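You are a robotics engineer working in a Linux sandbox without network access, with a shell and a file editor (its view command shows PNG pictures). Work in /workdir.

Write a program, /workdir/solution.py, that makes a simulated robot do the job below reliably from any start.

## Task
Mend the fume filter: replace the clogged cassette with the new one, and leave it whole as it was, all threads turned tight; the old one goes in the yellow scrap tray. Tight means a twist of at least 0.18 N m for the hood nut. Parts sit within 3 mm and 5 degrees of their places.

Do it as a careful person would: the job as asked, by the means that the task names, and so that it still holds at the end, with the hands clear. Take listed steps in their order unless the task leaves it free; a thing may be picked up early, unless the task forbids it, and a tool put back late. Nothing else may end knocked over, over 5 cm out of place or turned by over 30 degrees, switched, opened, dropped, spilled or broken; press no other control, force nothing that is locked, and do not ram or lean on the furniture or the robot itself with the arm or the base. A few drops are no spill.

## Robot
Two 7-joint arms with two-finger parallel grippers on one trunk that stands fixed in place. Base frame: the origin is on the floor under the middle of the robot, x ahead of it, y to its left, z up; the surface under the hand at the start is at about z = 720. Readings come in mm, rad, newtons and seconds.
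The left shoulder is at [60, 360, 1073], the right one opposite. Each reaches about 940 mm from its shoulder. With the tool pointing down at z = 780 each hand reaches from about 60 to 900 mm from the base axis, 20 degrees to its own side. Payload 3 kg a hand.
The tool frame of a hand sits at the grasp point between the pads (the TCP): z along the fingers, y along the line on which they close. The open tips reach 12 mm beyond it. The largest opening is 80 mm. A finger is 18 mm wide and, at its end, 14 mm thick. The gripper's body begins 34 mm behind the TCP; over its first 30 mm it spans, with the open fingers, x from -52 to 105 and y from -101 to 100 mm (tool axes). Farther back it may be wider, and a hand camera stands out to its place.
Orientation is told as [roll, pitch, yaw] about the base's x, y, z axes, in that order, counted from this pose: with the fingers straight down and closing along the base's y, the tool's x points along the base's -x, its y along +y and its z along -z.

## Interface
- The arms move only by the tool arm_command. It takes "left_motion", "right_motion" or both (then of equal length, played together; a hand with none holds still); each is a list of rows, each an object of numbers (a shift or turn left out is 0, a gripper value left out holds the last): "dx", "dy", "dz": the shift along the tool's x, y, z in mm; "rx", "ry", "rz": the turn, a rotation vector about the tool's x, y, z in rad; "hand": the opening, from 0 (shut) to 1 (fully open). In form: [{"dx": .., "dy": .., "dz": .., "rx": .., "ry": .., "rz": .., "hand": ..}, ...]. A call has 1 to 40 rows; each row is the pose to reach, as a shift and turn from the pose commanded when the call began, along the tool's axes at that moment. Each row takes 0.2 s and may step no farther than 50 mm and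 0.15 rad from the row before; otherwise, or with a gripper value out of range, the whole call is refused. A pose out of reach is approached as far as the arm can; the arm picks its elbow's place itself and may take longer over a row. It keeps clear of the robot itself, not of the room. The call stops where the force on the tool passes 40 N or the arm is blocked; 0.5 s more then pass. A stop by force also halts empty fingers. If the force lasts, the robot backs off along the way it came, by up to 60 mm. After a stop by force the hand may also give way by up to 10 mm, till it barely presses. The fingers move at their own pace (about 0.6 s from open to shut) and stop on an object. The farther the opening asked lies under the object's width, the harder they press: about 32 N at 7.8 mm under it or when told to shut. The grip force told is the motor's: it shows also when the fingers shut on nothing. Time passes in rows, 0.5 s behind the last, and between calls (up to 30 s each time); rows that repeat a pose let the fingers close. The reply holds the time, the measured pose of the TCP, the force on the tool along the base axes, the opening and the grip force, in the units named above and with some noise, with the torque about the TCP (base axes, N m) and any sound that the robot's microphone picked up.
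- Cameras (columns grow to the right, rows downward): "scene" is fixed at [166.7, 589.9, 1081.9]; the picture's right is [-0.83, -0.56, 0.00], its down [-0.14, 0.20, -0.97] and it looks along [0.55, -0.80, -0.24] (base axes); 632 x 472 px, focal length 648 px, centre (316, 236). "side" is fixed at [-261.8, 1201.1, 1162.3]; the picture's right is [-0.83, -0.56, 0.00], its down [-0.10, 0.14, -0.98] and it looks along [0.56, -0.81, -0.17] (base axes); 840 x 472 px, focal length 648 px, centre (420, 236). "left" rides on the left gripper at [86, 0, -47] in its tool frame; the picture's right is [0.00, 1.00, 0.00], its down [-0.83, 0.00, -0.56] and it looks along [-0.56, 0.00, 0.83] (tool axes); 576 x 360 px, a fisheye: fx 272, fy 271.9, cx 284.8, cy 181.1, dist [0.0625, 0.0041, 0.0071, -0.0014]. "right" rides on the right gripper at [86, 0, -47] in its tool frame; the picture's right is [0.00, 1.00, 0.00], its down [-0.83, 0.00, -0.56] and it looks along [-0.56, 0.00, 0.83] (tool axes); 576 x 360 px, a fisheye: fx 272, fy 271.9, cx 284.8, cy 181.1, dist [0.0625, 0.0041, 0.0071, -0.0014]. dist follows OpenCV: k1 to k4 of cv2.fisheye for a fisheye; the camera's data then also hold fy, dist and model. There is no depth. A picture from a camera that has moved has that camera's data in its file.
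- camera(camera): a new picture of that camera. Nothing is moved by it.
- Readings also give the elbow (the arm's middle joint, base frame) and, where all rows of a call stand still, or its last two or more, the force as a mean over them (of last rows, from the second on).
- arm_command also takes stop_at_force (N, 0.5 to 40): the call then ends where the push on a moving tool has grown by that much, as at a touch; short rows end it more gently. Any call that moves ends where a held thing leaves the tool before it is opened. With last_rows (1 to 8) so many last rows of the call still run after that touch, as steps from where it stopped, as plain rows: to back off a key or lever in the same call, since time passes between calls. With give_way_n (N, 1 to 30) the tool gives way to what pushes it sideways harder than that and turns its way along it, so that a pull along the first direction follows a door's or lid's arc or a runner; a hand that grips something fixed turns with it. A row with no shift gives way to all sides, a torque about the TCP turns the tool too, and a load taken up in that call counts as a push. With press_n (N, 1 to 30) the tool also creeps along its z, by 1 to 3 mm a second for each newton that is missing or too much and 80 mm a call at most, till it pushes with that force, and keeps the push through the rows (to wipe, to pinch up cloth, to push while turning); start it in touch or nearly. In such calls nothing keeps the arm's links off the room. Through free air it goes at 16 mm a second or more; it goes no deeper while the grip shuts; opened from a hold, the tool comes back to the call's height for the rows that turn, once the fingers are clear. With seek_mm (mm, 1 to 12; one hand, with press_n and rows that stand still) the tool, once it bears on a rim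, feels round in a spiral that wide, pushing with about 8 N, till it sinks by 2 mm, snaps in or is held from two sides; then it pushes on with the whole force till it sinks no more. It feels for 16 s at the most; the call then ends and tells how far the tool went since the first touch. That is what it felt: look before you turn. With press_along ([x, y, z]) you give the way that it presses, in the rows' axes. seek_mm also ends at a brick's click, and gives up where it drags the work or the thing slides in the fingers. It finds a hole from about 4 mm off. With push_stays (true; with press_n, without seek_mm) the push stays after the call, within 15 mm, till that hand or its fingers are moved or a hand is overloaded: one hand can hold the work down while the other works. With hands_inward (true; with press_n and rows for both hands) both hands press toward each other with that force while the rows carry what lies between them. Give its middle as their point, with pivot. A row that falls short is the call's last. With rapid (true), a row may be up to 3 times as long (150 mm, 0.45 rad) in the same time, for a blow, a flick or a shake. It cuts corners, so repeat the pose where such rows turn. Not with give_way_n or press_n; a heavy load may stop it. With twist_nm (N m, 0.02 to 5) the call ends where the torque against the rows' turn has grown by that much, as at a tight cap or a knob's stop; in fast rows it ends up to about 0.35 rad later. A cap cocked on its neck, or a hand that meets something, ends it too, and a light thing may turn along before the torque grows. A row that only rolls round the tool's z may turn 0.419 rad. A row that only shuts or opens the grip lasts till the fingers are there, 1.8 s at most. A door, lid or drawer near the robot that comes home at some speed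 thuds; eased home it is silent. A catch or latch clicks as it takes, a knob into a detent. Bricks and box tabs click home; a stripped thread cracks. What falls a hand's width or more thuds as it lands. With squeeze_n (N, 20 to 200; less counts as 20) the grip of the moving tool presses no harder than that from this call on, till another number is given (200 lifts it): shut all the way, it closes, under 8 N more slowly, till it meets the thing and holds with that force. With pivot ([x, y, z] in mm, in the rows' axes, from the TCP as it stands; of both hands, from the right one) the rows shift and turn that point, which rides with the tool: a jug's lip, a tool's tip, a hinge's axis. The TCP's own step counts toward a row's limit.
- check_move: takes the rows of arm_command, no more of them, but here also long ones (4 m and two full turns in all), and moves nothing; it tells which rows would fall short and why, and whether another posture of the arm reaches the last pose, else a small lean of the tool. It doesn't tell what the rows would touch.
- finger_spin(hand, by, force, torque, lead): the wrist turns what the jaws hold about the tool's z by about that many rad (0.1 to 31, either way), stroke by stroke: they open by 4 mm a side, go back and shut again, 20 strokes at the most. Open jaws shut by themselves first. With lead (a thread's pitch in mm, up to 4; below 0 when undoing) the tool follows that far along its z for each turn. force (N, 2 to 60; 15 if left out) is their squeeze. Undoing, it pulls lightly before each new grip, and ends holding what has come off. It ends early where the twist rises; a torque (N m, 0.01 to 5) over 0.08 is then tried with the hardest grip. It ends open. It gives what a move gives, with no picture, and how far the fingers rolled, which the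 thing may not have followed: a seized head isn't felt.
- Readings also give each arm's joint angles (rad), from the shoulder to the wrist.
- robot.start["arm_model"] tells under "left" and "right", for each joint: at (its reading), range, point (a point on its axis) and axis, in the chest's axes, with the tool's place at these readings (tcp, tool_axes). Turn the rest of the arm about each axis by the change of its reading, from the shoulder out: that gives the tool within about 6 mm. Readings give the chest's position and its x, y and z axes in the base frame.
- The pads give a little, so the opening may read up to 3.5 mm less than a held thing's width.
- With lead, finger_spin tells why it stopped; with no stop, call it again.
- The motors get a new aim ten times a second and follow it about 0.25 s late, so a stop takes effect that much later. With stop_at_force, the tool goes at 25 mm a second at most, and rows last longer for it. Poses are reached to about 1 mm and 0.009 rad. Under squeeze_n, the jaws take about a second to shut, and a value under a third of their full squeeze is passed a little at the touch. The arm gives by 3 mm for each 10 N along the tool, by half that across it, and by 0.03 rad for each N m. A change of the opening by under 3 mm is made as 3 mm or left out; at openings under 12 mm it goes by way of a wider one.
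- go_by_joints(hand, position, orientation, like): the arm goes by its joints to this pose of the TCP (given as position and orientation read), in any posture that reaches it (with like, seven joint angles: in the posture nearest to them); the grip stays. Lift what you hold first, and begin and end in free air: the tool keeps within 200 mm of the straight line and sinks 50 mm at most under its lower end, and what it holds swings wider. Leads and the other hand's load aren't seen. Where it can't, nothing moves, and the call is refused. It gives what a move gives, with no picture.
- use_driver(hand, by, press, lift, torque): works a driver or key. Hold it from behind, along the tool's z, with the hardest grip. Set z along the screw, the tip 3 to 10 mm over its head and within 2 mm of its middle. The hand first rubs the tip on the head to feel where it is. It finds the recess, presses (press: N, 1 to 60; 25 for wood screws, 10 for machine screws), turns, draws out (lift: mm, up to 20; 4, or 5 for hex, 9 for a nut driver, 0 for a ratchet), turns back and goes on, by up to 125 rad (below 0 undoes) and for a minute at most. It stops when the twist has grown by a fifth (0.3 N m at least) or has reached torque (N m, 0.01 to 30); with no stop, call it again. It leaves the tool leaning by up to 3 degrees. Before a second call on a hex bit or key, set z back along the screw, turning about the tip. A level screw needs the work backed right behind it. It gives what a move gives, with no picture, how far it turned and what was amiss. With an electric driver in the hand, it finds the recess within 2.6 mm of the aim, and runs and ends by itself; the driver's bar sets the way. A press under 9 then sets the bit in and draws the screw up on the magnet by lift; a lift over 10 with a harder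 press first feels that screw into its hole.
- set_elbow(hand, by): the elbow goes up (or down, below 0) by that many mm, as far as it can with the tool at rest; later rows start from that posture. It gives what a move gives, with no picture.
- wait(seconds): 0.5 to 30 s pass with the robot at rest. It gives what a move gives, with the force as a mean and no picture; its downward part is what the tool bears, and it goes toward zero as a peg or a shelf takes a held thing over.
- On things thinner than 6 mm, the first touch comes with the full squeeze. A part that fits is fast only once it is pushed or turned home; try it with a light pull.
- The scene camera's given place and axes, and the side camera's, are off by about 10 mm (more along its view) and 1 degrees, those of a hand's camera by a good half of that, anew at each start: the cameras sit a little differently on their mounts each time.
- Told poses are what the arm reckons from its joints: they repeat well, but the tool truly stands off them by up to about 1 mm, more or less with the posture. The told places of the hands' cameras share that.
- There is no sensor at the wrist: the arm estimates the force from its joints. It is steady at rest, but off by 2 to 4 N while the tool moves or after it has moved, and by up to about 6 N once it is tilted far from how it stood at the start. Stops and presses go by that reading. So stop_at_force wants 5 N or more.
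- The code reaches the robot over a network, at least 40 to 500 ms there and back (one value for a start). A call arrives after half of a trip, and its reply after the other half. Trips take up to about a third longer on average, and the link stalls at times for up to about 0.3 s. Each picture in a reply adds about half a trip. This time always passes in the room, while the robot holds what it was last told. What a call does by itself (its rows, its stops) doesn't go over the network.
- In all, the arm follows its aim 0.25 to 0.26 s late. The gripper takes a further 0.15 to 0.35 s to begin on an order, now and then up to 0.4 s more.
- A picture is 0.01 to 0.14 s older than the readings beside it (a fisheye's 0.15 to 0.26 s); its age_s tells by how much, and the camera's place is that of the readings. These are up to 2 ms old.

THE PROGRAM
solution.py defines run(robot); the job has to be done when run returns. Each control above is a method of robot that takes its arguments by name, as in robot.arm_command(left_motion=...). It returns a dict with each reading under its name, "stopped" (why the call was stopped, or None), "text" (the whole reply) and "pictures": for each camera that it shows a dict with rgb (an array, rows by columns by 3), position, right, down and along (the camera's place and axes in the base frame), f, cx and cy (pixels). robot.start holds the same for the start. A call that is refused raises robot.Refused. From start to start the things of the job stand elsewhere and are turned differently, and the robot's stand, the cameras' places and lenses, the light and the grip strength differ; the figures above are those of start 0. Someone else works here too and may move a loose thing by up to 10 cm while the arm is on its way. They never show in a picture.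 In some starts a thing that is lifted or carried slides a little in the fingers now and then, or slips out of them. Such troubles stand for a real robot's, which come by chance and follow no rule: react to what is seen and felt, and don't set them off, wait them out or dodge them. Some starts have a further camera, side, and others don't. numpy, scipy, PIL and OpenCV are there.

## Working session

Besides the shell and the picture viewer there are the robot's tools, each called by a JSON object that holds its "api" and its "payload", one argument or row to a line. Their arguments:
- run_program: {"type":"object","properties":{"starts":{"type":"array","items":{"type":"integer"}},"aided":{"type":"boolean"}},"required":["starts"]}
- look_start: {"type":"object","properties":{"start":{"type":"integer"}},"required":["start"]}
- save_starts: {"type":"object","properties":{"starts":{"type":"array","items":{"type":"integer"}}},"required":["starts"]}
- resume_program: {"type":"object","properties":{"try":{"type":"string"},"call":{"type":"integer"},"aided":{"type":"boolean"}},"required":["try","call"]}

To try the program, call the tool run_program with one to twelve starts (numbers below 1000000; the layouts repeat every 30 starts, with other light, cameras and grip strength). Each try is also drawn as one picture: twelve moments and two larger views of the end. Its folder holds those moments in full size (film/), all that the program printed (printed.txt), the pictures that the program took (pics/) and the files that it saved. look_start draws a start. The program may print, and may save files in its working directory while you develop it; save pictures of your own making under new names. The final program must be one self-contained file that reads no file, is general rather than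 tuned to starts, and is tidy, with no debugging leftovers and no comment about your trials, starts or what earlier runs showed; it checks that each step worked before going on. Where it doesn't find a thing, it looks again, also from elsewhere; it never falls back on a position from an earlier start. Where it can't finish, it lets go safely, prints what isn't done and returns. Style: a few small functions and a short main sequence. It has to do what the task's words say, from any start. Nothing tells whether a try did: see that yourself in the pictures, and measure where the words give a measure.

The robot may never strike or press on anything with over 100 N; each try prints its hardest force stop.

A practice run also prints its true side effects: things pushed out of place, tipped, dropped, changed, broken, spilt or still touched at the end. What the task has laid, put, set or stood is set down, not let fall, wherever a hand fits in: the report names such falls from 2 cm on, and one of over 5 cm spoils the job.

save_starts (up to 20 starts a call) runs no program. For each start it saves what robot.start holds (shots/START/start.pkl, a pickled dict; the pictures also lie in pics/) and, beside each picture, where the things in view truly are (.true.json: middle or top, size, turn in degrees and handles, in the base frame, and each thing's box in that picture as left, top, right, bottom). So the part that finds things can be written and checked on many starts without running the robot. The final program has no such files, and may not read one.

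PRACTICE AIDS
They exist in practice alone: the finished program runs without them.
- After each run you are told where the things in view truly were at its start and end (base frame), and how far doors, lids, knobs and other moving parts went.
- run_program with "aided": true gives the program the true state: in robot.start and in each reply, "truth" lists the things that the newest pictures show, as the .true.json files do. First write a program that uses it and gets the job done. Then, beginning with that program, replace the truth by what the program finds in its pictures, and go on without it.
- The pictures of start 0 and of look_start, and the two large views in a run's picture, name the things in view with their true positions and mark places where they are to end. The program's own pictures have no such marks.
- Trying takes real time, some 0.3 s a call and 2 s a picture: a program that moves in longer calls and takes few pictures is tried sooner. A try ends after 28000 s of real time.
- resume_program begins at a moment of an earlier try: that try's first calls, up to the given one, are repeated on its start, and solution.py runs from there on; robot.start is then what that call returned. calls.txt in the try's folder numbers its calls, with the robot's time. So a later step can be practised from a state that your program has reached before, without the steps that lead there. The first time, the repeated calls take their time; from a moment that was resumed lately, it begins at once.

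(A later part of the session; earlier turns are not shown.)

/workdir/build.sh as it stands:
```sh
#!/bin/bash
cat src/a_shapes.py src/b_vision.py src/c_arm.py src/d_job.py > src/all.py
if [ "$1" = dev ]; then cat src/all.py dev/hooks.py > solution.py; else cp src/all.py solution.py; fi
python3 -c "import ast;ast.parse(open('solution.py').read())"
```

```bash
cd /workdir && cat src/a_shapes.py src/b_vision.py
```

```text
"""Mend the fume filter: swap the clogged cassette for the new one and close it up tight.

Units are mm, rad and N. A pose is a 4x4 matrix in the base frame. A thing's frame lies in the
middle of its top face, x along its length; a hand's frame lies at the TCP, x the way that its
camera looks, z up.
"""
from dataclasses import dataclass

import cv2
import numpy as np
from scipy.optimize import least_squares
from scipy.spatial.transform import Rotation

TABLE = 720.0
TRAVEL = TABLE + 180  # a hand at this height carries its load over the filter
ROD = 66.0            # each rod's distance from the middle of the filter
ROD_TOP = TABLE + 126
HOVER = 55.0          # how far over its grip the hand takes a last look
TWIST = 0.25          # N m at the wrist that tell that a nut bears on the hood
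NIP = 0.42            # the further turn that it then gets, with the hardest grip
TRIES = 8
# The hand's poses for sighting the filter: its turn in degrees, its height, how far it stands back.
SIGHTS = [(45, 200, 20), (0, 180, 20), (-45, 200, 20), (-90, 210, 0), (-150, 210, 10), (0, 320, 120)]

# The workplace, from the middle of the filter's foot: x to the left, y to the front.
MAT = np.array([[-350, -25], [310, 210]])      # where things are set down
WITHIN = np.array([[-390, -105], [420, 260]])  # where they are looked for
LOOKOUTS = [(0, 130), (220, 130), (-220, 130), (130, 10), (-130, 10)]
FIXTURES = [  # the middle of each one's top, and half its length and width
    ((0, 0, 10), (108, 12)),       # the filter's brackets
    ((0, 0, 50), (86, 42)),        # its fan box
    ((0, 0, 126), (76, 28)),       # its stack
    ((0, -310, 70), (600, 200)),   # the foot of the leaflet stands
    ((620, 0, 95), (200, 400)),    # the kit on the next mat
    ((-590, 0, 180), (200, 400)),  # the high bench
]


class Mishap(Exception):
    """A step went wrong and is worth another try."""


class Stuck(Exception):
    """The job cannot go on."""


# ---------------------------------------------------------------- poses

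def pose(x=0.0, y=0.0, z=0.0, yaw=0.0):
    c, s = np.cos(yaw), np.sin(yaw)
    return np.array([[c, -s, 0, x], [s, c, 0, y], [0, 0, 1, z], [0, 0, 0, 1.0]])


def nudge(step):
    """The poses (..., 4, 4) for shifts and rotation vectors (..., 6)."""
    step = np.asarray(step, float)
    out = np.zeros(step.shape[:-1] + (4, 4))
    out[..., :3, :3] = Rotation.from_rotvec(step[..., 3:]).as_matrix()
    out[..., :3, 3], out[..., 3, 3] = step[..., :3], 1
    return out


def step_between(start, end):
    """The shift and rotation vector from one pose to another, in the axes of the first."""
    change = np.linalg.inv(start) @ end
    return np.r_[change[:3, 3], Rotation.from_matrix(change[:3, :3]).as_rotvec()]


def apply(frame, points):
    return points @ np.swapaxes(frame[..., :3, :3], -1, -2) + frame[..., None, :3, 3]


def heading(frame):
    return np.arctan2(frame[..., 1, 0], frame[..., 0, 0])


def wrap(angle):
    return (angle + np.pi) % (2 * np.pi) - np.pi


def raised(frame, by):
    return pose(z=by) @ frame


def level(frame, z):
    return pose(*frame[:2, 3], z, heading(frame))


def apart(a, b):
    return np.linalg.norm(a[..., :2, 3] - b[..., :2, 3], axis=-1)


# ---------------------------------------------------------------- shapes

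def outline(half_x, half_y, corner, x=0.0, z=0.0, spacing=3.0):
    """Points and outward normals (n, 6) round a rectangle with rounded corners."""
    half = np.array([half_x, half_y])
    u, v = (np.linspace(-h, h, int(2 * h / spacing) + 2) for h in half)
    rim = np.array([(a, b) for a in u for b in v if abs(a) == half_x or abs(b) == half_y])
    core = np.clip(rim, corner - half, half - corner)
    normal = (rim - core) / np.linalg.norm(rim - core, axis=1, keepdims=True)
    flat = np.zeros((len(rim), 1))
    return np.hstack([core + corner * normal + [x, 0], flat + z, normal, flat])


def cutout(*shape, **where):
    return outline(*shape, **where) * [1, 1, 1, -1, -1, -1]


def plate_edges(window):
    body, ears = outline(58, 28, 4), outline(76, 11, 9, spacing=2)
    holes = [cutout(3.5, 3.5, 3.5, x=x, spacing=1) for x in (-ROD, ROD)]
    return np.vstack([body[abs(body[:, 1]) > 13], ears[abs(ears[:, 0]) > 60], *holes, window])


@dataclass
class Kind:
    edges: np.ndarray      # the sharp edges of its top
    face: np.ndarray       # points of its top that show its colour
    tint: tuple            # the shares of red, green and blue there
    half: tuple            # half its length and width
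    thick: float           # from its top face down to its foot
    tall: float = 0.0      # what stands above its top face
    light: float = 0.2     # its least brightness, as a multiple of the mat's
    turns: int = 2         # how many ways round it looks the same
    width: float = 0.0     # where it is gripped
    grip_z: float = 0.0    # the TCP's height over its top face in a grip
    offsets: tuple = (0,)  # how far ahead of the TCP its middle may lie, the best first

    def ways_round(self):
        return np.array([pose(yaw=2 * np.pi * i / self.turns) for i in range(self.turns)])

    def footprint(self, places):
        """For each place, points round the thing's foot."""
        return apply(places, outline(*self.half, 1, z=-self.thick, spacing=20)[:, :3])

    def grips(self):
        """The hand's poses in the thing's frame, and what speaks against each."""
        grips = [way @ pose(-offset, 0, self.grip_z) for offset in self.offsets for way in self.ways_round()]
        return np.array(grips), np.repeat(self.offsets, self.turns) / 3

    def touches(self):
        """The same for a hand that rests its fingertips on the thing."""
        touches = [pose(yaw=i * np.pi / 6) @ pose(x, 0, self.tall + 12) for x in (0, -10) for i in range(12)]
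        return np.array(touches), np.repeat((0, 3), 12)


def cassette(tint, light=0.2):
    return Kind(plate_edges(cutout(53, 23, 0.5)), outline(55.5, 25.5, 2), tint, (76, 28), 20,
                light=light, width=56, grip_z=-1, offsets=(4, 12, 20))


GREY, RED = (1 / 3, 1 / 3, 1 / 3), (0.66, 0.17, 0.17)
NEW = cassette(GREY, light=1.6)
FLEECE = cassette((0.17, 0.25, 0.58))
CLOGGED = cassette((0.45, 0.33, 0.22))
HOOD = Kind(plate_edges(cutout(15, 15, 15, z=26, spacing=2)), outline(54, 24, 4), GREY, (76, 28), 8,
            tall=26, width=35, grip_z=15)
NUT = Kind(np.vstack([outline(12.3, 12.3, 12.3), cutout(3, 3, 3, spacing=0.75)]), outline(8, 8, 8), RED,
           (13, 13), 15, turns=12, width=25.3)
TRAY = Kind(outline(95, 50, 6), outline(88, 43, 6), (0.54, 0.41, 0.05), (95, 50), 25)
TRAY_FLOOR = 4
TRAY_WALLS = [((92, 0), (3, 50)), ((-92, 0), (3, 50)), ((0, 47), (95, 3)), ((0, -47), (95, 3))]
BOTH_NUTS = Kind(np.vstack([outline(12.3, 12.3, 12.3, x=x) for x in (-ROD, ROD)]),
                 np.vstack([outline(8, 8, 8, x=x) for x in (-ROD, ROD)]), RED, (79, 13), 15)


@dataclass(eq=False)
class Thing:
    name: str
    kind: Kind
    seat: np.ndarray = None  # its place in the filter's frame
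    pose: np.ndarray = None  # where it was last seen or felt

    def on_mat(self):
        return self.pose[2, 3] < TABLE + self.kind.thick + 2


# ---------------------------------------------------------------- seeing

class View:
    """A hand camera's picture; mount is the correction of the camera's told place."""

    def __init__(self, picture, mount=np.zeros(6)):
        self.picture = picture
        told = np.eye(4)
        told[:3] = np.column_stack([picture[k] for k in ("right", "down", "along", "position")])
        self.camera = told @ nudge(mount)

    def project(self, points):
        lens = self.picture
        ray = (points - self.camera[:3, 3]) @ self.camera[:3, :3]
        radius = np.hypot(ray[..., 0], ray[..., 1]) + 1e-9
        angle = np.arctan2(radius, ray[..., 2])
        bent = angle * np.polyval([*lens["dist"][::-1], 1], angle ** 2) / radius
        return ray[..., :2] * bent[..., None] * [lens["f"], lens["fy"]] + [lens["cx"], lens["cy"]]

    def sample(self, points):
        """The colours at a grid of points (n, m, 3); NaN outside the picture."""
        image = cv2.GaussianBlur(self.picture["rgb"].astype(np.float32), (0, 0), 0.6)
        pixels = self.project(points).astype(np.float32)
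        return cv2.remap(image, pixels, None, cv2.INTER_LINEAR, borderValue=(np.nan,) * 3)

    def from_above(self, centre, span, cell):
        """A level grid of points round centre, rows along x, and the colours there."""
        steps = np.arange(-span, span + cell / 2, cell)
        grid = centre + np.stack(np.broadcast_arrays(steps[:, None], steps, 0), -1)
        return grid, self.sample(grid)


def likeness(view, colours, kind):
    """How much each colour is the kind's own, with the bulk of the picture taken as grey."""
    pixels = view.picture["rgb"].reshape(-1, 3).astype(float)
    plain = pixels[np.ptp(pixels, axis=1) <= 0.35 * pixels.max(1)]
    colours = np.nan_to_num(colours / (np.median(plain, axis=0) + 1)) + 1e-3
    off = np.linalg.norm(colours / colours.sum(-1, keepdims=True) - kind.tint, axis=-1)
    return np.exp(-(off / 0.16) ** 2) * np.clip(4 * colours.mean(-1) / kind.light - 3, 0, 1)


def edge_field(colours, cell):
    """Each pixel's edge strength (0 to 1), with twice its direction as the phase."""
    shade = cv2.GaussianBlur(np.log(colours + 15), (0, 0), 0.8)
    along_x, along_y = np.gradient(shade, cell, axis=(0, 1))
    field = np.nan_to_num(((along_x + 1j * along_y) ** 2).mean(-1))
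    return field / (abs(field) + 0.025 ** 2)


def gather(image, points, weights, cell):
    """For each pixel, the weighted mean of the image at these offsets from it."""
    index = np.round(points[:, :2] / cell).astype(int)
    size = abs(index).max()
    kernel = np.zeros((2 * size + 1,) * 2, np.float32)
    np.add.at(kernel, tuple((index + size).T), weights / len(points))
    return cv2.filter2D(image.astype(np.float32), -1, kernel, borderType=cv2.BORDER_CONSTANT)


def search(view, kind, near, span, may_lie=None):
    """The kind's best match within span of a level pose, where it may lie: (score, pose)."""
    cell = 1.0 if kind is NUT else 2.0
    grid, colours = view.from_above(near[:3, 3], span + kind.half[0] + 30, cell)
    field, like = edge_field(colours, cell), likeness(view, colours, kind)
    allowed = np.linalg.norm(grid - near[:3, 3], axis=-1) <= span
    if may_lie:
        allowed &= may_lie(grid)
    edges, best = kind.edges[kind.edges[:, 2] == 0], (0.0, near)
    for yaw in heading(near) + np.radians([0] if kind is NUT else np.arange(-90, 90, 3)):
        rim, face = (apply(pose(yaw=yaw), points[:, :3]) for points in (edges, kind.face))
        phase = 2 * (np.arctan2(edges[:, 4], edges[:, 3]) + yaw)
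        match = gather(field.real, rim, np.cos(phase), cell) + gather(field.imag, rim, np.sin(phase), cell)
        match *= gather(like, face, 1.0, cell) * allowed
        if match.max() > best[0]:
            best = match.max(), pose(*grid.reshape(-1, 3)[match.argmax()], yaw)
    return best


def edge_scores(view, edges, poses, probe):
    """For each pose, how well its edges part one even colour from others (0 to 1)."""
    inner, outer = (np.log(view.sample(apply(poses, edges[:, :3] + side * probe * edges[:, 3:])) + 15)
                    for side in (-1, 1))
    seen = np.isfinite(inner)
    own = np.where(seen, inner, 0).sum(1, keepdims=True) / (seen.sum(1, keepdims=True) + 1e-9)
    step, stray = abs(inner - outer).mean(-1), abs(inner - own).mean(-1)
    return np.nan_to_num(step / (step + 0.2) * np.exp(-(stray / 0.6) ** 2)).mean(-1)


def refine(view, edges, guess, doubt, finest=0.5):
    """The pose near guess whose edges fit best, given the doubt in each axis: (score, pose)."""
    random = np.random.default_rng(0)
    mean, scatter = np.zeros(6), np.eye(6)
    for probe in np.geomspace(min(0.7 * max(doubt), 2.5), finest, 16):
        steps = random.multivariate_normal(mean, scatter, 500, check_valid="ignore")
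        merit = edge_scores(view, edges, guess @ nudge(steps * doubt), probe) - 0.002 * (steps ** 2).sum(1)
        best = steps[np.argsort(-merit)[:30]]
        scatter = 0.6 * (best - mean).T @ (best - mean) / len(best) + 0.2 * scatter
        mean = best.mean(0)
    found = guess @ nudge(mean * doubt)
    return edge_scores(view, edges, found[None], 1.2)[0], found


def detect(view, kind, places, span, may_lie=None):
    """The pose of a thing of this kind near one of the places (the likeliest first), or None."""
    hits = [search(view, kind, near, span, may_lie) for near in places]
    score, found = max(hits, key=lambda hit: hit[0] + 0.1 * (hit is hits[0]))
    if score < 0.3:
        return None
    return refine(view, kind.edges, found, [2, 2, 0, 0, 0, 0 if kind is NUT else 0.03])[1]


def fit_mount(sightings, guess):
    """A camera's mount and the filter's pose from sightings (picture, nut's seat, pixel)."""
    def misses(unknown):
        filter_pose = guess @ nudge([*unknown[6:8], 0, 0, 0, unknown[8]])
        out = [unknown[:3] / 5, unknown[3:6] / 0.012]
        for picture, seat, pixel in sightings:
            nut = (filter_pose @ seat)[:3, 3]
            mm_per_pixel = np.linalg.norm(nut - picture["position"]) / picture["f"]
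            out.append((View(picture, unknown[:6]).project(nut) - pixel) * mm_per_pixel / 0.4)
        return np.concatenate(out)

    fit = least_squares(misses, np.zeros(9), loss="cauchy", x_scale=[1, 1, 1, .01, .01, .01, 1, 1, .01])
    if len(sightings) < 7 or np.median(abs(fit.fun[6:])) > 2:
        raise Stuck("the filter's nuts could not be made out")
    return fit.x[:6], guess @ nudge([*fit.x[6:8], 0, 0, 0, fit.x[8]])
```

```bash
cd /workdir && ./build.sh && cp solution.py dev/final_v4.py && awk 'length>115' solution.py | wc -l && grep -n "truth\|open(\|import" solution.py
```

```text
0
7:from dataclasses import dataclass
9:import cv2
10:import numpy as np
11:from scipy.optimize import least_squares
12:from scipy.spatial.transform import Rotation
```

{"api": "run_program", "payload": {
  "starts": [200,201,202,203,204,205,206,207,208,209,210,211],
  "aided": false
}}

```text
start 200: the program ran to its end; ended at 1337 s after 336 calls; force stops 0; side effects: none; picture: runs/030_start200/film.png
truly, at the start (base frame, mm): carbon cassette middle [775.0, -30.0, 780.0], turned -90.0 degrees; new cassette middle [734.0, 196.0, 730.0], turned 168.0 degrees; fleece cassette middle [775.0, -30.0, 820.0], turned -90.0 degrees; inlet hood middle [775.0, -30.0, 847.0], turned -90.0 degrees; hood nut middle [775.0, 36.0, 845.0], turned -90.0 degrees; hood nut middle [775.0, -96.0, 845.0], turned -90.0 degrees; clogged cassette middle [775.0, -30.0, 800.0], turned -90.0 degrees; yellow scrap tray top [669.0, -174.0, 724.0], turned -70.0 degrees; whale rib middle [675.0, 394.0, 770.0], turned -90.0 degrees; whale rib middle [674.0, 358.0, 750.0], turned -90.0 degrees; yellow scrap tray middle [669.0, -174.0, 732.0], turned -70.0 degrees; whale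 rib middle [675.0, 430.0, 757.0], turned -90.0 degrees; rib comb middle [675.0, 430.0, 729.0], turned -90.0 degrees; whale rib middle [675.0, 466.0, 743.0], turned -90.0 degrees; whale rib middle [675.0, 502.0, 766.0], turned -90.0 degrees; leaflet middle [961.0, 250.0, 853.0], turned 90.0 degrees
truly, at the end (base frame, mm): carbon cassette middle [775.0, -30.0, 780.0], turned -90.0 degrees; new cassette middle [774.0, -30.0, 800.0], turned 90.0 degrees; fleece cassette middle [775.0, -29.0, 820.0], turned -90.0 degrees; inlet hood middle [774.0, -31.0, 847.0], turned -90.0 degrees; hood nut middle [775.0, 36.0, 845.0], turned -133.0 degrees; hood nut middle [775.0, -96.0, 845.0], turned -133.0 degrees; clogged cassette middle [673.0, -184.0, 734.0], turned -71.0 degrees; yellow scrap tray top [669.0, -174.0, 724.0], turned -70.0 degrees; whale rib middle [675.0, 394.0, 770.0], turned -90.0 degrees

start 201: the program ran to its end; ended at 1389 s after 344 calls; force stops 1, the hardest at 48 N; side effects: none; picture: runs/030_start201/film.png
truly, at the start (base frame, mm): carbon cassette middle [825.0, 170.0, 780.0], turned -90.0 degrees; new cassette middle [811.0, 479.0, 730.0], turned -87.0 degrees; fleece cassette middle [825.0, 170.0, 820.0], turned -90.0 degrees; inlet hood middle [825.0, 170.0, 847.0], turned -90.0 degrees; hood nut middle [825.0, 236.0, 845.0], turned -90.0 degrees; hood nut middle [825.0, 104.0, 845.0], turned -90.0 degrees; clogged cassette middle [825.0, 170.0, 800.0], turned -90.0 degrees; yellow scrap tray top [723.0, -84.0, 724.0], turned -102.0 degrees; yellow scrap tray middle [723.0, -84.0, 732.0], turned -102.0 degrees; vacuum former sheet frame middle [755.0, -530.0, 1023.0], slid to 190.0 (shut 0.0,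 open 190.0); whale rib middle [725.0, 594.0, 770.0], turned -90.0 degrees; whale rib middle [724.0, 558.0, 750.0], turned -90.0 degrees
truly, at the end (base frame, mm): carbon cassette middle [825.0, 170.0, 780.0], turned -90.0 degrees; new cassette middle [825.0, 170.0, 800.0], turned 90.0 degrees; fleece cassette middle [825.0, 171.0, 820.0], turned -90.0 degrees; inlet hood middle [825.0, 171.0, 847.0], turned -90.0 degrees; hood nut middle [825.0, 236.0, 845.0], turned -140.0 degrees; hood nut middle [825.0, 104.0, 845.0], turned -129.0 degrees; clogged cassette middle [725.0, -72.0, 734.0], turned -102.0 degrees; yellow scrap tray top [723.0, -84.0, 724.0], turned -102.0 degrees; vacuum former sheet frame middle [755.0, -530.0, 1023.0], slid to 190.0 (shut 0.0, open 190.0)
truly, parts that move: vacuum former sheet frame slides from 0 (shut) to 190 (open) mm: 190 at the start, 190 to 190 on the way, 190 at the end
Trying again: turning a hood nut failed (the force on the tool passed its limit at 48 N (the readings are from after the stop); the commanded pose is now the measured one).

start 202: the program ran to its end; ended at 1291 s after 331 calls; force stops 0; side effects: none; picture: runs/030_start202/film.png
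truly, at the start (base frame, mm): carbon cassette middle [725.0, 120.0, 780.0], turned -90.0 degrees; new cassette middle [616.0, 304.0, 730.0], turned 115.0 degrees; fleece cassette middle [725.0, 120.0, 820.0], turned -90.0 degrees; inlet hood middle [725.0, 120.0, 847.0], turned -90.0 degrees; hood nut middle [725.0, 186.0, 845.0], turned -90.0 degrees; hood nut middle [725.0, 54.0, 845.0], turned -90.0 degrees; clogged cassette middle [725.0, 120.0, 800.0], turned -90.0 degrees; yellow scrap tray top [675.0, -95.0, 724.0], turned -91.0 degrees; yellow scrap tray middle [675.0, -95.0, 732.0], turned -91.0 degrees; vacuum former sheet frame middle [655.0, -580.0, 1023.0], slid to 190.0 (shut 0.0, open 190.0); leaflet middle [895.0, -40.0, 853.0], turned -92.0 degrees; whale rib middle [625.0, 544.0, 770.0], turned -90.0 degrees; whale rib middle [624.0, 508.0, 750.0], turned -90.0 degrees
truly, at the end (base frame, mm): carbon cassette middle [725.0, 120.0, 780.0], turned -90.0 degrees; new cassette middle [724.0, 119.0, 800.0], turned 90.0 degrees; fleece cassette middle [724.0, 120.0, 820.0], turned -90.0 degrees; inlet hood middle [725.0, 120.0, 847.0], turned -89.0 degrees; hood nut middle [725.0, 186.0, 845.0], turned -138.0 degrees; hood nut middle [725.0, 54.0, 845.0], turned -108.0 degrees; clogged cassette middle [673.0, -94.0, 734.0], turned -91.0 degrees; yellow scrap tray top [674.0, -95.0, 724.0], turned -91.0 degrees; vacuum former sheet frame middle [655.0, -580.0, 1023.0], slid to 190.0 (shut 0.0, open 190.0)
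truly, parts that move: vacuum former sheet frame slides from 0 (shut) to 190 (open) mm: 190 at the start, 190 to 190 on the way, 190 at the end

start 203: the program ran to its end; ended at 1342 s after 331 calls; force stops 0; side effects: none; picture: runs/030_start203/film.png
truly, at the start (base frame, mm): carbon cassette middle [725.0, 170.0, 780.0], turned -90.0 degrees; new cassette middle [704.0, 419.0, 730.0], turned 80.0 degrees; fleece cassette middle [725.0, 170.0, 820.0], turned -90.0 degrees; inlet hood middle [725.0, 170.0, 847.0], turned -90.0 degrees; hood nut middle [725.0, 236.0, 845.0], turned -90.0 degrees; hood nut middle [725.0, 104.0, 845.0], turned -90.0 degrees; clogged cassette middle [725.0, 170.0, 800.0], turned -90.0 degrees; yellow scrap tray top [692.0, -44.0, 724.0], turned -103.0 degrees; whale rib middle [624.0, 558.0, 750.0], turned -90.0 degrees; whale rib middle [625.0, 594.0, 770.0], turned -90.0 degrees; vacuum former sheet frame middle [655.0, -530.0, 1023.0], slid to 190.0 (shut 0.0, open 190.0); whale rib middle [625.0, 630.0, 757.0], turned -90.0 degrees; yellow scrap tray middle [692.0, -44.0, 732.0], turned -103.0 degrees; rib comb middle [625.0, 630.0, 729.0], turned -90.0 degrees; whale rib middle [625.0, 666.0, 743.0], turned -90.0 degrees
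truly, at the end (base frame, mm): carbon cassette middle [725.0, 170.0, 780.0], turned -90.0 degrees; new cassette middle [724.0, 170.0, 800.0], turned 90.0 degrees; fleece cassette middle [725.0, 170.0, 820.0], turned -90.0 degrees; inlet hood middle [725.0, 169.0, 847.0], turned -90.0 degrees; hood nut middle [725.0, 236.0, 845.0], turned -127.0 degrees; hood nut middle [725.0, 104.0, 845.0], turned -129.0 degrees; clogged cassette middle [691.0, -44.0, 734.0], turned -103.0 degrees; yellow scrap tray top [691.0, -44.0, 724.0], turned -103.0 degrees; vacuum former sheet frame middle [655.0, -530.0, 1023.0], slid to 190.0 (shut 0.0, open 190.0)
truly, parts that move: vacuum former sheet frame slides from 0 (shut) to 190 (open) mm: 190 at the start, 190 to 190 on the way, 190 at the end

start 204: the program ran to its end; ended at 1573 s after 389 calls; force stops 0; side effects: none; picture: runs/030_start204/film.png
truly, at the start (base frame, mm): carbon cassette middle [775.0, 20.0, 780.0], turned -90.0 degrees; new cassette middle [717.0, 205.0, 730.0], turned 77.0 degrees; fleece cassette middle [775.0, 20.0, 820.0], turned -90.0 degrees; inlet hood middle [775.0, 20.0, 847.0], turned -90.0 degrees; hood nut middle [775.0, 86.0, 845.0], turned -90.0 degrees; hood nut middle [775.0, -46.0, 845.0], turned -90.0 degrees; clogged cassette middle [775.0, 20.0, 800.0], turned -90.0 degrees; yellow scrap tray top [661.0, -206.0, 724.0], turned -117.0 degrees; yellow scrap tray middle [661.0, -206.0, 732.0], turned -117.0 degrees; vacuum former sheet frame middle [705.0, -680.0, 1023.0], slid to 190.0 (shut 0.0, open 190.0); whale rib middle [674.0, 408.0, 750.0], turned -90.0 degrees
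truly, at the end (base frame, mm): carbon cassette middle [775.0, 20.0, 780.0], turned -90.0 degrees; new cassette middle [776.0, 20.0, 800.0], turned 90.0 degrees; fleece cassette middle [774.0, 20.0, 820.0], turned -90.0 degrees; inlet hood middle [775.0, 19.0, 847.0], turned -90.0 degrees; hood nut middle [775.0, 86.0, 845.0], turned -157.0 degrees; hood nut middle [775.0, -46.0, 845.0], turned -140.0 degrees; clogged cassette middle [663.0, -206.0, 734.0], turned -116.0 degrees; yellow scrap tray top [662.0, -206.0, 724.0], turned -117.0 degrees
truly, parts that move: vacuum former sheet frame slides from 0 (shut) to 190 (open) mm: 190 at the start, 190 to 190 on the way, 190 at the end
Trying again: the fleece cassette slipped out of the fingers.
Trying again: the fingertips missed the fleece cassette.
Trying again: the fingertips missed the fleece cassette.

start 205: the program ran to its end; ended at 1467 s after 355 calls; force stops 0; side effects: none; picture: runs/030_start205/film.png
truly, at the start (base frame, mm): carbon cassette middle [775.0, 70.0, 780.0], turned -90.0 degrees; new cassette middle [737.0, 299.0, 730.0], turned 0.0 degrees; fleece cassette middle [775.0, 70.0, 820.0], turned -90.0 degrees; inlet hood middle [775.0, 70.0, 847.0], turned -90.0 degrees; hood nut middle [775.0, 136.0, 845.0], turned -90.0 degrees; hood nut middle [775.0, 4.0, 845.0], turned -90.0 degrees; clogged cassette middle [775.0, 70.0, 800.0], turned -90.0 degrees; yellow scrap tray top [722.0, -156.0, 724.0], turned -124.0 degrees; yellow scrap tray middle [722.0, -156.0, 732.0], turned -124.0 degrees; vacuum former sheet frame middle [705.0, -630.0, 1023.0], slid to 190.0 (shut 0.0, open 190.0); whale rib middle [674.0, 458.0, 750.0], turned -90.0 degrees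; whale rib middle [675.0, 494.0, 770.0], turned -90.0 degrees
truly, at the end (base frame, mm): carbon cassette middle [775.0, 70.0, 780.0], turned -90.0 degrees; new cassette middle [775.0, 70.0, 800.0], turned 90.0 degrees; fleece cassette middle [776.0, 70.0, 820.0], turned -90.0 degrees; inlet hood middle [775.0, 70.0, 847.0], turned -90.0 degrees; hood nut middle [775.0, 136.0, 845.0], turned -139.0 degrees; hood nut middle [775.0, 4.0, 845.0], turned -165.0 degrees; clogged cassette middle [721.0, -157.0, 734.0], turned -124.0 degrees; yellow scrap tray top [722.0, -156.0, 724.0], turned -124.0 degrees; vacuum former sheet frame middle [705.0, -630.0, 1023.0], slid to 190.0 (shut 0.0, open 190.0)
truly, parts that move: vacuum former sheet frame slides from 0 (shut) to 190 (open) mm: 190 at the start, 190 to 190 on the way, 190 at the end

start 206: the program ran to its end; ended at 1483 s after 401 calls; force stops 0; side effects: none; picture: runs/030_start206/film.png
truly, at the start (base frame, mm): carbon cassette middle [825.0, 170.0, 780.0], turned -90.0 degrees; new cassette middle [710.0, 334.0, 730.0], turned -151.0 degrees; fleece cassette middle [825.0, 170.0, 820.0], turned -90.0 degrees; inlet hood middle [825.0, 170.0, 847.0], turned -90.0 degrees; hood nut middle [825.0, 236.0, 845.0], turned -90.0 degrees; hood nut middle [825.0, 104.0, 845.0], turned -90.0 degrees; clogged cassette middle [825.0, 170.0, 800.0], turned -90.0 degrees; yellow scrap tray top [740.0, -68.0, 724.0], turned -114.0 degrees; vacuum former sheet frame middle [755.0, -530.0, 1023.0], slid to 190.0 (shut 0.0, open 190.0); yellow scrap tray middle [740.0, -68.0, 732.0], turned -114.0 degrees
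truly, at the end (base frame, mm): carbon cassette middle [825.0, 170.0, 780.0], turned -90.0 degrees; new cassette middle [826.0, 169.0, 800.0], turned -90.0 degrees; fleece cassette middle [825.0, 169.0, 820.0], turned -90.0 degrees; inlet hood middle [825.0, 169.0, 847.0], turned -90.0 degrees; hood nut middle [825.0, 236.0, 845.0], turned -125.0 degrees; hood nut middle [825.0, 104.0, 845.0], turned 156.0 degrees; clogged cassette middle [738.0, -69.0, 734.0], turned 66.0 degrees; yellow scrap tray top [740.0, -68.0, 724.0], turned -114.0 degrees; vacuum former sheet frame middle [755.0, -530.0, 1023.0], slid to 190.0 (shut 0.0, open 190.0)
truly, parts that move: vacuum former sheet frame slides from 0 (shut) to 190 (open) mm: 190 at the start, 190 to 190 on the way, 190 at the end
Trying again: the inlet hood slipped out of the fingers.
Trying again: the inlet hood has slid in the fingers.
Trying again: the inlet hood slipped out of the fingers.
Trying again: a hood nut still turns.

start 207: the program ran to its end; ended at 1333 s after 338 calls; force stops 0; side effects: none; picture: runs/030_start207/film.png
truly, at the start (base frame, mm): carbon cassette middle [725.0, 20.0, 780.0], turned -90.0 degrees; new cassette middle [565.0, 29.0, 730.0], turned -82.0 degrees; fleece cassette middle [725.0, 20.0, 820.0], turned -90.0 degrees; inlet hood middle [725.0, 20.0, 847.0], turned -90.0 degrees; hood nut middle [725.0, 86.0, 845.0], turned -90.0 degrees; hood nut middle [725.0, -46.0, 845.0], turned -90.0 degrees; clogged cassette middle [725.0, 20.0, 800.0], turned -90.0 degrees; yellow scrap tray top [722.0, -185.0, 724.0], turned -92.0 degrees; yellow scrap tray middle [722.0, -185.0, 732.0], turned -92.0 degrees; whale rib middle [624.0, 408.0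, 750.0], turned -90.0 degrees; whale rib middle [625.0, 444.0, 770.0], turned -90.0 degrees; leaflet middle [911.0, 300.0, 853.0], turned 90.0 degrees; leaflet middle [902.0, -138.0, 853.0], turned -91.0 degrees; whale rib middle [625.0, 480.0, 757.0], turned -90.0 degrees; rib comb middle [625.0, 480.0, 729.0], turned -90.0 degrees; whale rib middle [625.0, 516.0, 743.0], turned -90.0 degrees
truly, at the end (base frame, mm): carbon cassette middle [725.0, 20.0, 780.0], turned -90.0 degrees; new cassette middle [724.0, 20.0, 800.0], turned -90.0 degrees; fleece cassette middle [724.0, 20.0, 820.0], turned -90.0 degrees; inlet hood middle [725.0, 21.0, 847.0], turned -90.0 degrees; hood nut middle [725.0, 86.0, 845.0], turned -131.0 degrees; hood nut middle [725.0, -46.0, 845.0], turned -101.0 degrees; clogged cassette middle [718.0, -186.0, 734.0], turned -92.0 degrees; yellow scrap tray top [720.0, -185.0, 724.0], turned -92.0 degrees; whale rib middle [625.0, 444.0, 770.0], turned -90.0 degrees; whale rib middle [624.0, 408.0, 750.0], turned -90.0 degrees; vacuum former sheet frame middle [655.0, -680.0, 1023.0], slid to 190.0 (shut 0.0, open 190.0); whale rib middle [625.0, 480.0, 757.0], turned -90.0 degrees
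truly, parts that move: vacuum former sheet frame slides from 0 (shut) to 190 (open) mm: 190 at the start, 190 to 190 on the way, 190 at the end

start 208: the program ran to its end; ended at 1542 s after 390 calls; force stops 0; side effects: none; picture: runs/030_start208/film.png
truly, at the start (base frame, mm): carbon cassette middle [775.0, 20.0, 780.0], turned -90.0 degrees; new cassette middle [703.0, 246.0, 730.0], turned -130.0 degrees; fleece cassette middle [775.0, 20.0, 820.0], turned -90.0 degrees; inlet hood middle [775.0, 20.0, 847.0], turned -90.0 degrees; hood nut middle [775.0, 86.0, 845.0], turned -90.0 degrees; hood nut middle [775.0, -46.0, 845.0], turned -90.0 degrees; clogged cassette middle [775.0, 20.0, 800.0], turned -90.0 degrees; yellow scrap tray top [706.0, -182.0, 724.0], turned -108.0 degrees; whale rib middle [675.0, 444.0, 770.0], turned -90.0 degrees; whale rib middle [674.0, 408.0, 750.0], turned -90.0 degrees; whale rib middle [675.0, 480.0, 757.0], turned -90.0 degrees; rib comb middle [675.0, 480.0, 729.0], turned -90.0 degrees; whale rib middle [675.0, 516.0, 743.0], turned -90.0 degrees; whale rib middle [675.0, 552.0, 766.0], turned -90.0 degrees; leaflet middle [961.0, 300.0, 853.0], turned 90.0 degrees
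truly, at the end (base frame, mm): carbon cassette middle [775.0, 20.0, 780.0], turned -90.0 degrees; new cassette middle [775.0, 20.0, 800.0], turned -90.0 degrees; fleece cassette middle [775.0, 20.0, 820.0], turned -90.0 degrees; inlet hood middle [776.0, 19.0, 847.0], turned -90.0 degrees; hood nut middle [775.0, 86.0, 845.0], turned 137.0 degrees; hood nut middle [775.0, -46.0, 845.0], turned -132.0 degrees; clogged cassette middle [702.0, -183.0, 734.0], turned -109.0 degrees; yellow scrap tray top [705.0, -182.0, 724.0], turned -108.0 degrees
Trying again: the new cassette slipped out of the fingers.
Trying again: the hood nut has moved.
Trying again: a hood nut still turns.

start 209: the program ran to its end; ended at 130 s after 63 calls; force stops 0; side effects: none; picture: runs/030_start209/film.png
truly, at the start (base frame, mm): carbon cassette middle [775.0, 170.0, 780.0], turned -90.0 degrees; new cassette middle [734.0, 344.0, 730.0], turned 60.0 degrees; fleece cassette middle [775.0, 170.0, 820.0], turned -90.0 degrees; inlet hood middle [775.0, 170.0, 847.0], turned -90.0 degrees; hood nut middle [775.0, 236.0, 845.0], turned -90.0 degrees; hood nut middle [775.0, 104.0, 845.0], turned -90.0 degrees; clogged cassette middle [775.0, 170.0, 800.0], turned -90.0 degrees; yellow scrap tray top [678.0, -14.0, 724.0], turned -81.0 degrees; whale rib middle [674.0, 558.0, 750.0], turned -90.0 degrees; whale rib middle [675.0, 594.0, 770.0], turned -90.0 degrees; yellow scrap tray middle [678.0, -14.0, 732.0], turned -81.0 degrees; whale rib middle [675.0, 630.0, 757.0], turned -90.0 degrees
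truly, at the end (base frame, mm): carbon cassette middle [775.0, 170.0, 780.0], turned -90.0 degrees; new cassette middle [734.0, 344.0, 730.0], turned 60.0 degrees; fleece cassette middle [775.0, 170.0, 820.0], turned -90.0 degrees; inlet hood middle [775.0, 170.0, 847.0], turned -90.0 degrees; hood nut middle [775.0, 236.0, 845.0], turned -90.0 degrees; hood nut middle [775.0, 104.0, 845.0], turned -90.0 degrees; clogged cassette middle [775.0, 170.0, 800.0], turned -90.0 degrees; yellow scrap tray top [678.0, -14.0, 724.0], turned -81.0 degrees; vacuum former sheet frame middle [705.0, -530.0, 1023.0], slid to 190.0 (shut 0.0, open 190.0)
truly, parts that move: vacuum former sheet frame slides from 0 (shut) to 190 (open) mm: 190 at the start, 190 to 190 on the way, 190 at the end
Stopped: the new cassette is nowhere to be seen. Not done: park the hood nut, park the hood nut, park the inlet hood, park the fleece cassette, scrap the clogged cassette, refit the new cassette, refit the fleece cassette, refit the inlet hood, refit the hood nut, refit the hood nut, run down the hood nut, tighten the hood nut, tighten the hood nut, tighten the hood nut.

start 210: the program ran to its end; ended at 1378 s after 354 calls; force stops 1, the hardest at 51 N; side effects: none; picture: runs/030_start210/film.png
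truly, at the start (base frame, mm): carbon cassette middle [725.0, -30.0, 780.0], turned -90.0 degrees; new cassette middle [634.0, 123.0, 730.0], turned -175.0 degrees; fleece cassette middle [725.0, -30.0, 820.0], turned -90.0 degrees; inlet hood middle [725.0, -30.0, 847.0], turned -90.0 degrees; hood nut middle [725.0, 36.0, 845.0], turned -90.0 degrees; hood nut middle [725.0, -96.0, 845.0], turned -90.0 degrees; clogged cassette middle [725.0, -30.0, 800.0], turned -90.0 degrees; yellow scrap tray top [700.0, -266.0, 724.0], turned -88.0 degrees; whale rib middle [625.0, 394.0, 770.0], turned -90.0 degrees; whale rib middle [624.0, 358.0, 750.0], turned -90.0 degrees; whale rib middle [625.0, 430.0, 757.0], turned -90.0 degrees; yellow scrap tray middle [700.0, -266.0, 732.0], turned -88.0 degrees; rib comb middle [625.0, 430.0, 729.0], turned -90.0 degrees; whale rib middle [625.0, 466.0, 743.0], turned -90.0 degrees; whale rib middle [625.0, 502.0, 766.0], turned -90.0 degrees; leaflet middle [911.0, 250.0, 853.0], turned 90.0 degrees
truly, at the end (base frame, mm): carbon cassette middle [725.0, -30.0, 780.0], turned -90.0 degrees; new cassette middle [725.0, -30.0, 800.0], turned 90.0 degrees; fleece cassette middle [725.0, -31.0, 820.0], turned -90.0 degrees; inlet hood middle [725.0, -29.0, 847.0], turned -90.0 degrees; hood nut middle [725.0, 36.0, 845.0], turned -137.0 degrees; hood nut middle [725.0, -96.0, 845.0], turned -136.0 degrees; clogged cassette middle [698.0, -265.0, 734.0], turned -89.0 degrees; yellow scrap tray top [699.0, -266.0, 724.0], turned -88.0 degrees; whale rib middle [625.0, 394.0, 770.0], turned -90.0 degrees; whale rib middle [624.0, 358.0, 750.0], turned -90.0 degrees; whale rib middle [625.0, 430.0, 757.0], turned -90.0 degrees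; whale rib middle [625.0, 502.0, 766.0], turned -90.0 degrees; whale rib middle [625.0, 466.0, 743.0], turned -90.0 degrees
Trying again: the new cassette has moved.
Trying again: turning a hood nut failed (the force on the tool passed its limit at 51 N (the readings are from after the stop); the commanded pose is now the measured one).

start 211: the program ran to its end; ended at 1295 s after 341 calls; force stops 0; side effects: none; picture: runs/030_start211/film.png
truly, at the start (base frame, mm): carbon cassette middle [675.0, 20.0, 780.0], turned -90.0 degrees; new cassette middle [573.0, 292.0, 730.0], turned 136.0 degrees; fleece cassette middle [675.0, 20.0, 820.0], turned -90.0 degrees; inlet hood middle [675.0, 20.0, 847.0], turned -90.0 degrees; hood nut middle [675.0, 86.0, 845.0], turned -90.0 degrees; hood nut middle [675.0, -46.0, 845.0], turned -90.0 degrees; clogged cassette middle [675.0, 20.0, 800.0], turned -90.0 degrees; yellow scrap tray top [680.0, -214.0, 724.0], turned -99.0 degrees; yellow scrap tray middle [680.0, -214.0, 732.0], turned -99.0 degrees; whale rib middle [574.0, 408.0, 750.0], turned -90.0 degrees; whale rib middle [575.0, 444.0, 770.0], turned -90.0 degrees; leaflet middle [859.0, -145.0, 853.0], turned -90.0 degrees; whale rib middle [575.0, 480.0, 757.0], turned -90.0 degrees; rib comb middle [575.0, 480.0, 729.0], turned -90.0 degrees; whale rib middle [575.0, 516.0, 743.0], turned -90.0 degrees
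truly, at the end (base frame, mm): carbon cassette middle [675.0, 20.0, 780.0], turned -90.0 degrees; new cassette middle [676.0, 20.0, 800.0], turned 90.0 degrees; fleece cassette middle [676.0, 20.0, 820.0], turned -90.0 degrees; inlet hood middle [676.0, 20.0, 847.0], turned -90.0 degrees; hood nut middle [675.0, 86.0, 845.0], turned -120.0 degrees; hood nut middle [675.0, -46.0, 845.0], turned -128.0 degrees; clogged cassette middle [681.0, -215.0, 734.0], turned -99.0 degrees; yellow scrap tray top [681.0, -214.0, 724.0], turned -99.0 degrees; whale rib middle [575.0, 444.0, 770.0], turned -90.0 degrees; whale rib middle [574.0, 408.0, 750.0], turned -90.0 degrees; vacuum former sheet frame middle [605.0, -680.0, 1023.0], slid to 190.0 (shut 0.0, open 190.0); whale rib middle [575.0, 480.0, 757.0], turned -90.0 degrees; whale rib middle [575.0, 552.0, 766.0], turned -90.0 degrees; whale rib middle [575.0, 516.0, 743.0], turned -90.0 degrees; rib comb middle [575.0, 480.0, 729.0], turned -90.0 degrees
truly, parts that move: vacuum former sheet frame slides from 0 (shut) to 190 (open) mm: 190 at the start, 190 to 190 on the way, 190 at the end
```

```bash
cd /workdir && cat t21.py && ls runs/030_start209 runs/030_start209/pics | head -80 && cat runs/030_start209/calls.txt | cut -c1-160 | tail -30
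```

```text
exec(open('t14.py').read().split("def holds")[0])
run=sys.argv[1]; sel=[int(a) for a in sys.argv[2:]]
cams=[int(l.split()[0]) for l in open(run+'/calls.txt') if 'camera' in l]
fs=sorted(f for f in glob.glob(run+'/pics/*.png') if '/000_' not in f)
ims=[]
for c,f in list(zip(cams,fs)):
    p=loadpic(f); H=hand_of(p)
    if not sel: print(c,os.path.basename(f),np.round(H[:3,3],1),np.round(np.degrees(heading(H))))
    if c in sel:
        im=cv2.resize(p['rgb'][:,60:516],None,fx=1.6,fy=1.6,interpolation=cv2.INTER_CUBIC); cv2.putText(im,str(c),(5,20),0,0.7,(255,255,0),2); ims.append(im)
if sel:
    while len(ims)%2: ims.append(ims[0]*0)
    cv2.imwrite('/tmp/a.png',np.vstack([np.hstack(ims[i:i+2]) for i in range(0,len(ims),2)])[...,::-1])
runs/030_start209:
calls.txt
film
film.png
pics
printed.txt
solution.py

runs/030_start209/pics:
000_left.json
000_left.png
000_right.json
000_right.png
000_scene.json
000_scene.png
000_side.json
000_side.png
002_right.json
002_right.png
007_right.json
007_right.png
011_right.json
011_right.png
015_right.json
015_right.png
018_right.json
018_right.png
022_right.json
022_right.png
026_right.json
026_right.png
028_right.json
028_right.png
034_left.json
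034_left.png
037_left.json
037_left.png
041_left.json
041_left.png
045_left.json
045_left.png
048_left.json
048_left.png
052_left.json
052_left.png
054_left.json
054_left.png
058_left.json
058_left.png
062_left.json
062_left.png
066_left.json
066_left.png
070_left.json
070_left.png
074_left.json
074_left.png
34 57.7 s arm_command
35 58.9 s wait
36 59.1 s camera
37 62.0 s arm_command
38 63.2 s wait
39 63.5 s camera
40 68.9 s arm_command
41 70.1 s wait
42 70.4 s camera
43 72.2 s wait
44 72.4 s camera
45 79.8 s arm_command
46 81.0 s wait
47 81.2 s camera
48 89.0 s arm_command
49 90.3 s wait
50 90.5 s camera
51 97.6 s arm_command
52 98.8 s wait
53 99.1 s camera
54 106.7 s arm_command
55 108.0 s wait
56 108.2 s camera
57 116.5 s arm_command
58 117.7 s wait
59 118.1 s camera
60 125.1 s arm_command
61 127.8 s arm_command
62 128.9 s arm_command
63 129.9 s arm_command
```

View /workdir/runs/030_start209/film.png

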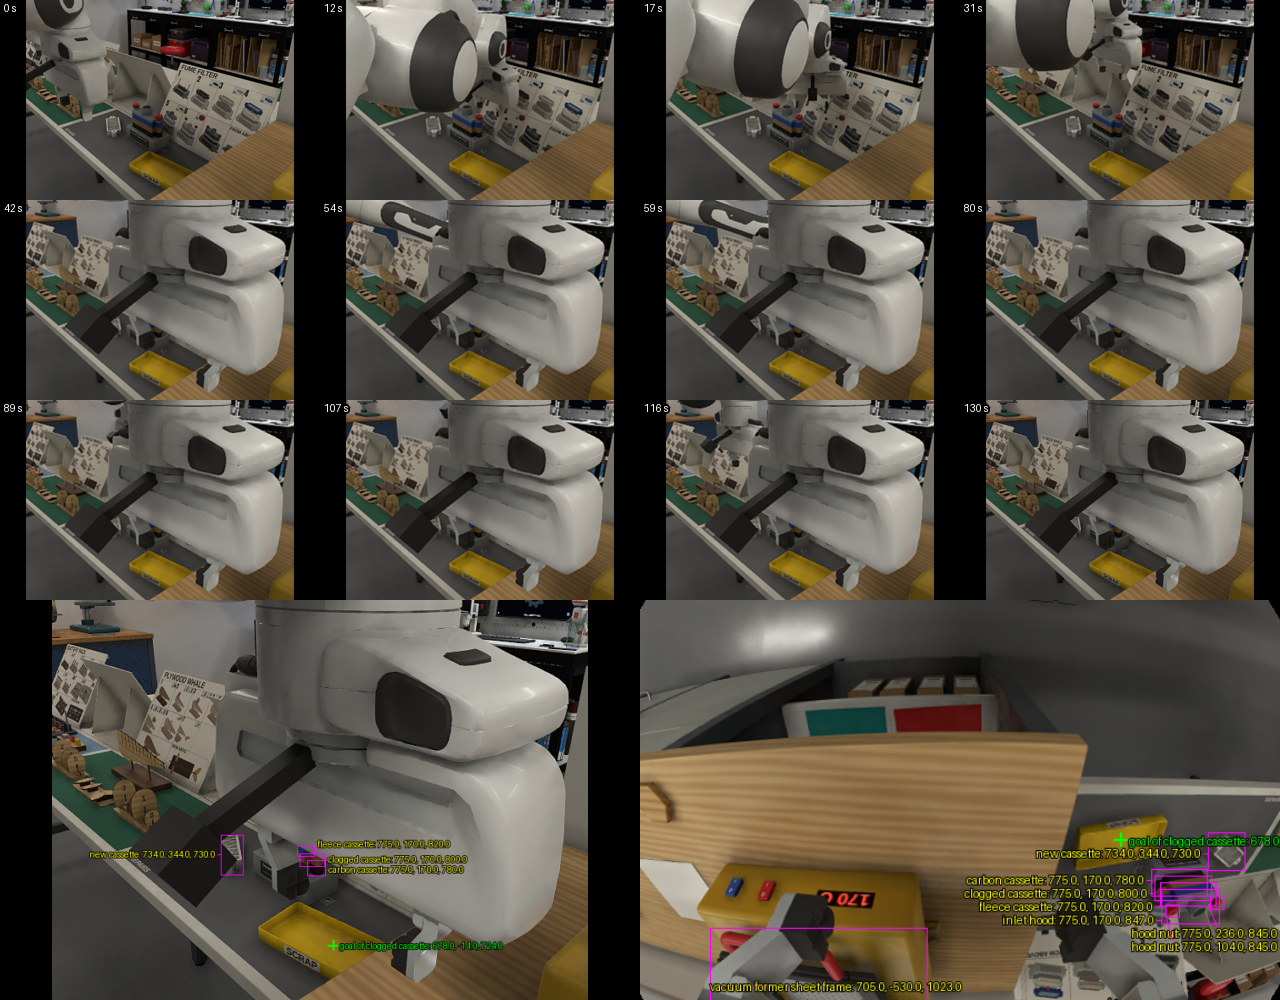

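```bash
cd /workdir && python3 t21.py runs/030_start209 && python3 t21.py runs/030_start209 42 44 47 50 53 56 && cat t14.py | head -40
```

```text
2 002_right.png [ 407.4  -46.8 1048. ] -0.0
6 007_right.png [732.1  26.2 945.4] -45.0
9 011_right.png [740.4  21.6 920.5] -0.0
12 015_right.png [732.1   1.8 945.1] 45.0
15 018_right.png [730.8   6.8 960.4] 90.0
18 022_right.png [738.7   3.  960.4] 150.0
21 026_right.png [ 697.7   53.4 1040.6] 0.0
23 028_right.png [ 697.7   53.4 1040.8] 0.0
27 034_left.png [772.5  51.  928.8] 45.0
30 037_left.png [769.   65.2 909.9] -0.0
33 041_left.png [774.4  78.3 930. ] -45.0
36 045_left.png [772.2  70.5 945.6] -90.0
39 048_left.png [780.8  76.1 945.3] -150.0
42 052_left.png [ 698.3   53.1 1040.2] -0.0
44 054_left.png [ 698.3   53.1 1040.3] -0.0
47 058_left.png [ 691.6  -19.3 1085. ] -0.0
50 062_left.png [ 714.6  132.7 1071. ] 0.0
53 066_left.png [ 711.5   51.7 1134.8] -0.0
56 070_left.png [ 651.9  -30.6 1155.5] -0.0
59 074_left.png [ 567.9  102.6 1070.1] -0.0
import sys,re,glob,os; sys.path.insert(0,'dev')
from vis0 import loadpic
exec(open('src/all.py').read())
def hand_of(p):
    C=View(p).camera; T=np.eye(4); T[:3,:3]=np.column_stack([[0,1,0],[-0.829,0,-0.559],[-0.559,0,0.829]]); T[:3,3]=[86,0,-47]
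    return C@np.linalg.inv(T)@np.diag([-1,1,-1,1.])
def pic_of(run,n):
    cams=[int(l.split()[0]) for l in open(run+'/calls.txt') if 'camera' in l]
    return sorted(f for f in glob.glob(run+'/pics/*.png') if '/000_' not in f)[cams.index(n)]
def holds(run):
    L=open(run+'/log.txt').read().splitlines(); mounts=[np.array([float(x) for x in re.search(r'\[(.*?)\]',l).group(1).split()])/[1,1,1,57.3,57.3,57.3] for l in L if ' mount ' in l]
    name=None
    for i,l in enumerate(L):
        if '=====' in l: name=l.split('=====')[1].split(None,1)[1]
        if ' carry ' in l: side=l.split()[3]
        if 'hold_over' in l:
            n=int(re.search(r'#(\d+)',L[i-1]).group(1)); v=[[float(x) for x in g.split()] for g in re.findall(r'\[(.*?)\]',l)[:2]]
            yield name,side,mounts[side=='left'],n,pose(*v[0],np.radians(v[1][2]))
if __name__=='__main__':
  for run in sorted(glob.glob('runs/017*')):
    for name,side,mount,n,hold in holds(run):
        if 'cassette' not in name: continue
        p=loadpic(pic_of(run,n)); v=View(p,mount); H=hand_of(p); kind=NEW
        seen=(apply(hold,kind.edges[:,:3])[:,0]<0); turn=pose(yaw=heading(hold))
        edges=np.hstack([apply(turn,kind.edges[seen,i:i+3]) for i in (0,3)])
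        out=[]
        for dx in (0,-15,15,-30,30,-50,50):
            sc,F=refine(v,edges,H@pose(dx)@hold@turn.T,[6,.5,4,0,.08,.003],.25); out.append('%.2f(%3.0f)'%(sc,step_between(H@hold@turn.T,F)[0]))
        print(run[-2:],name[:6],*out)
```

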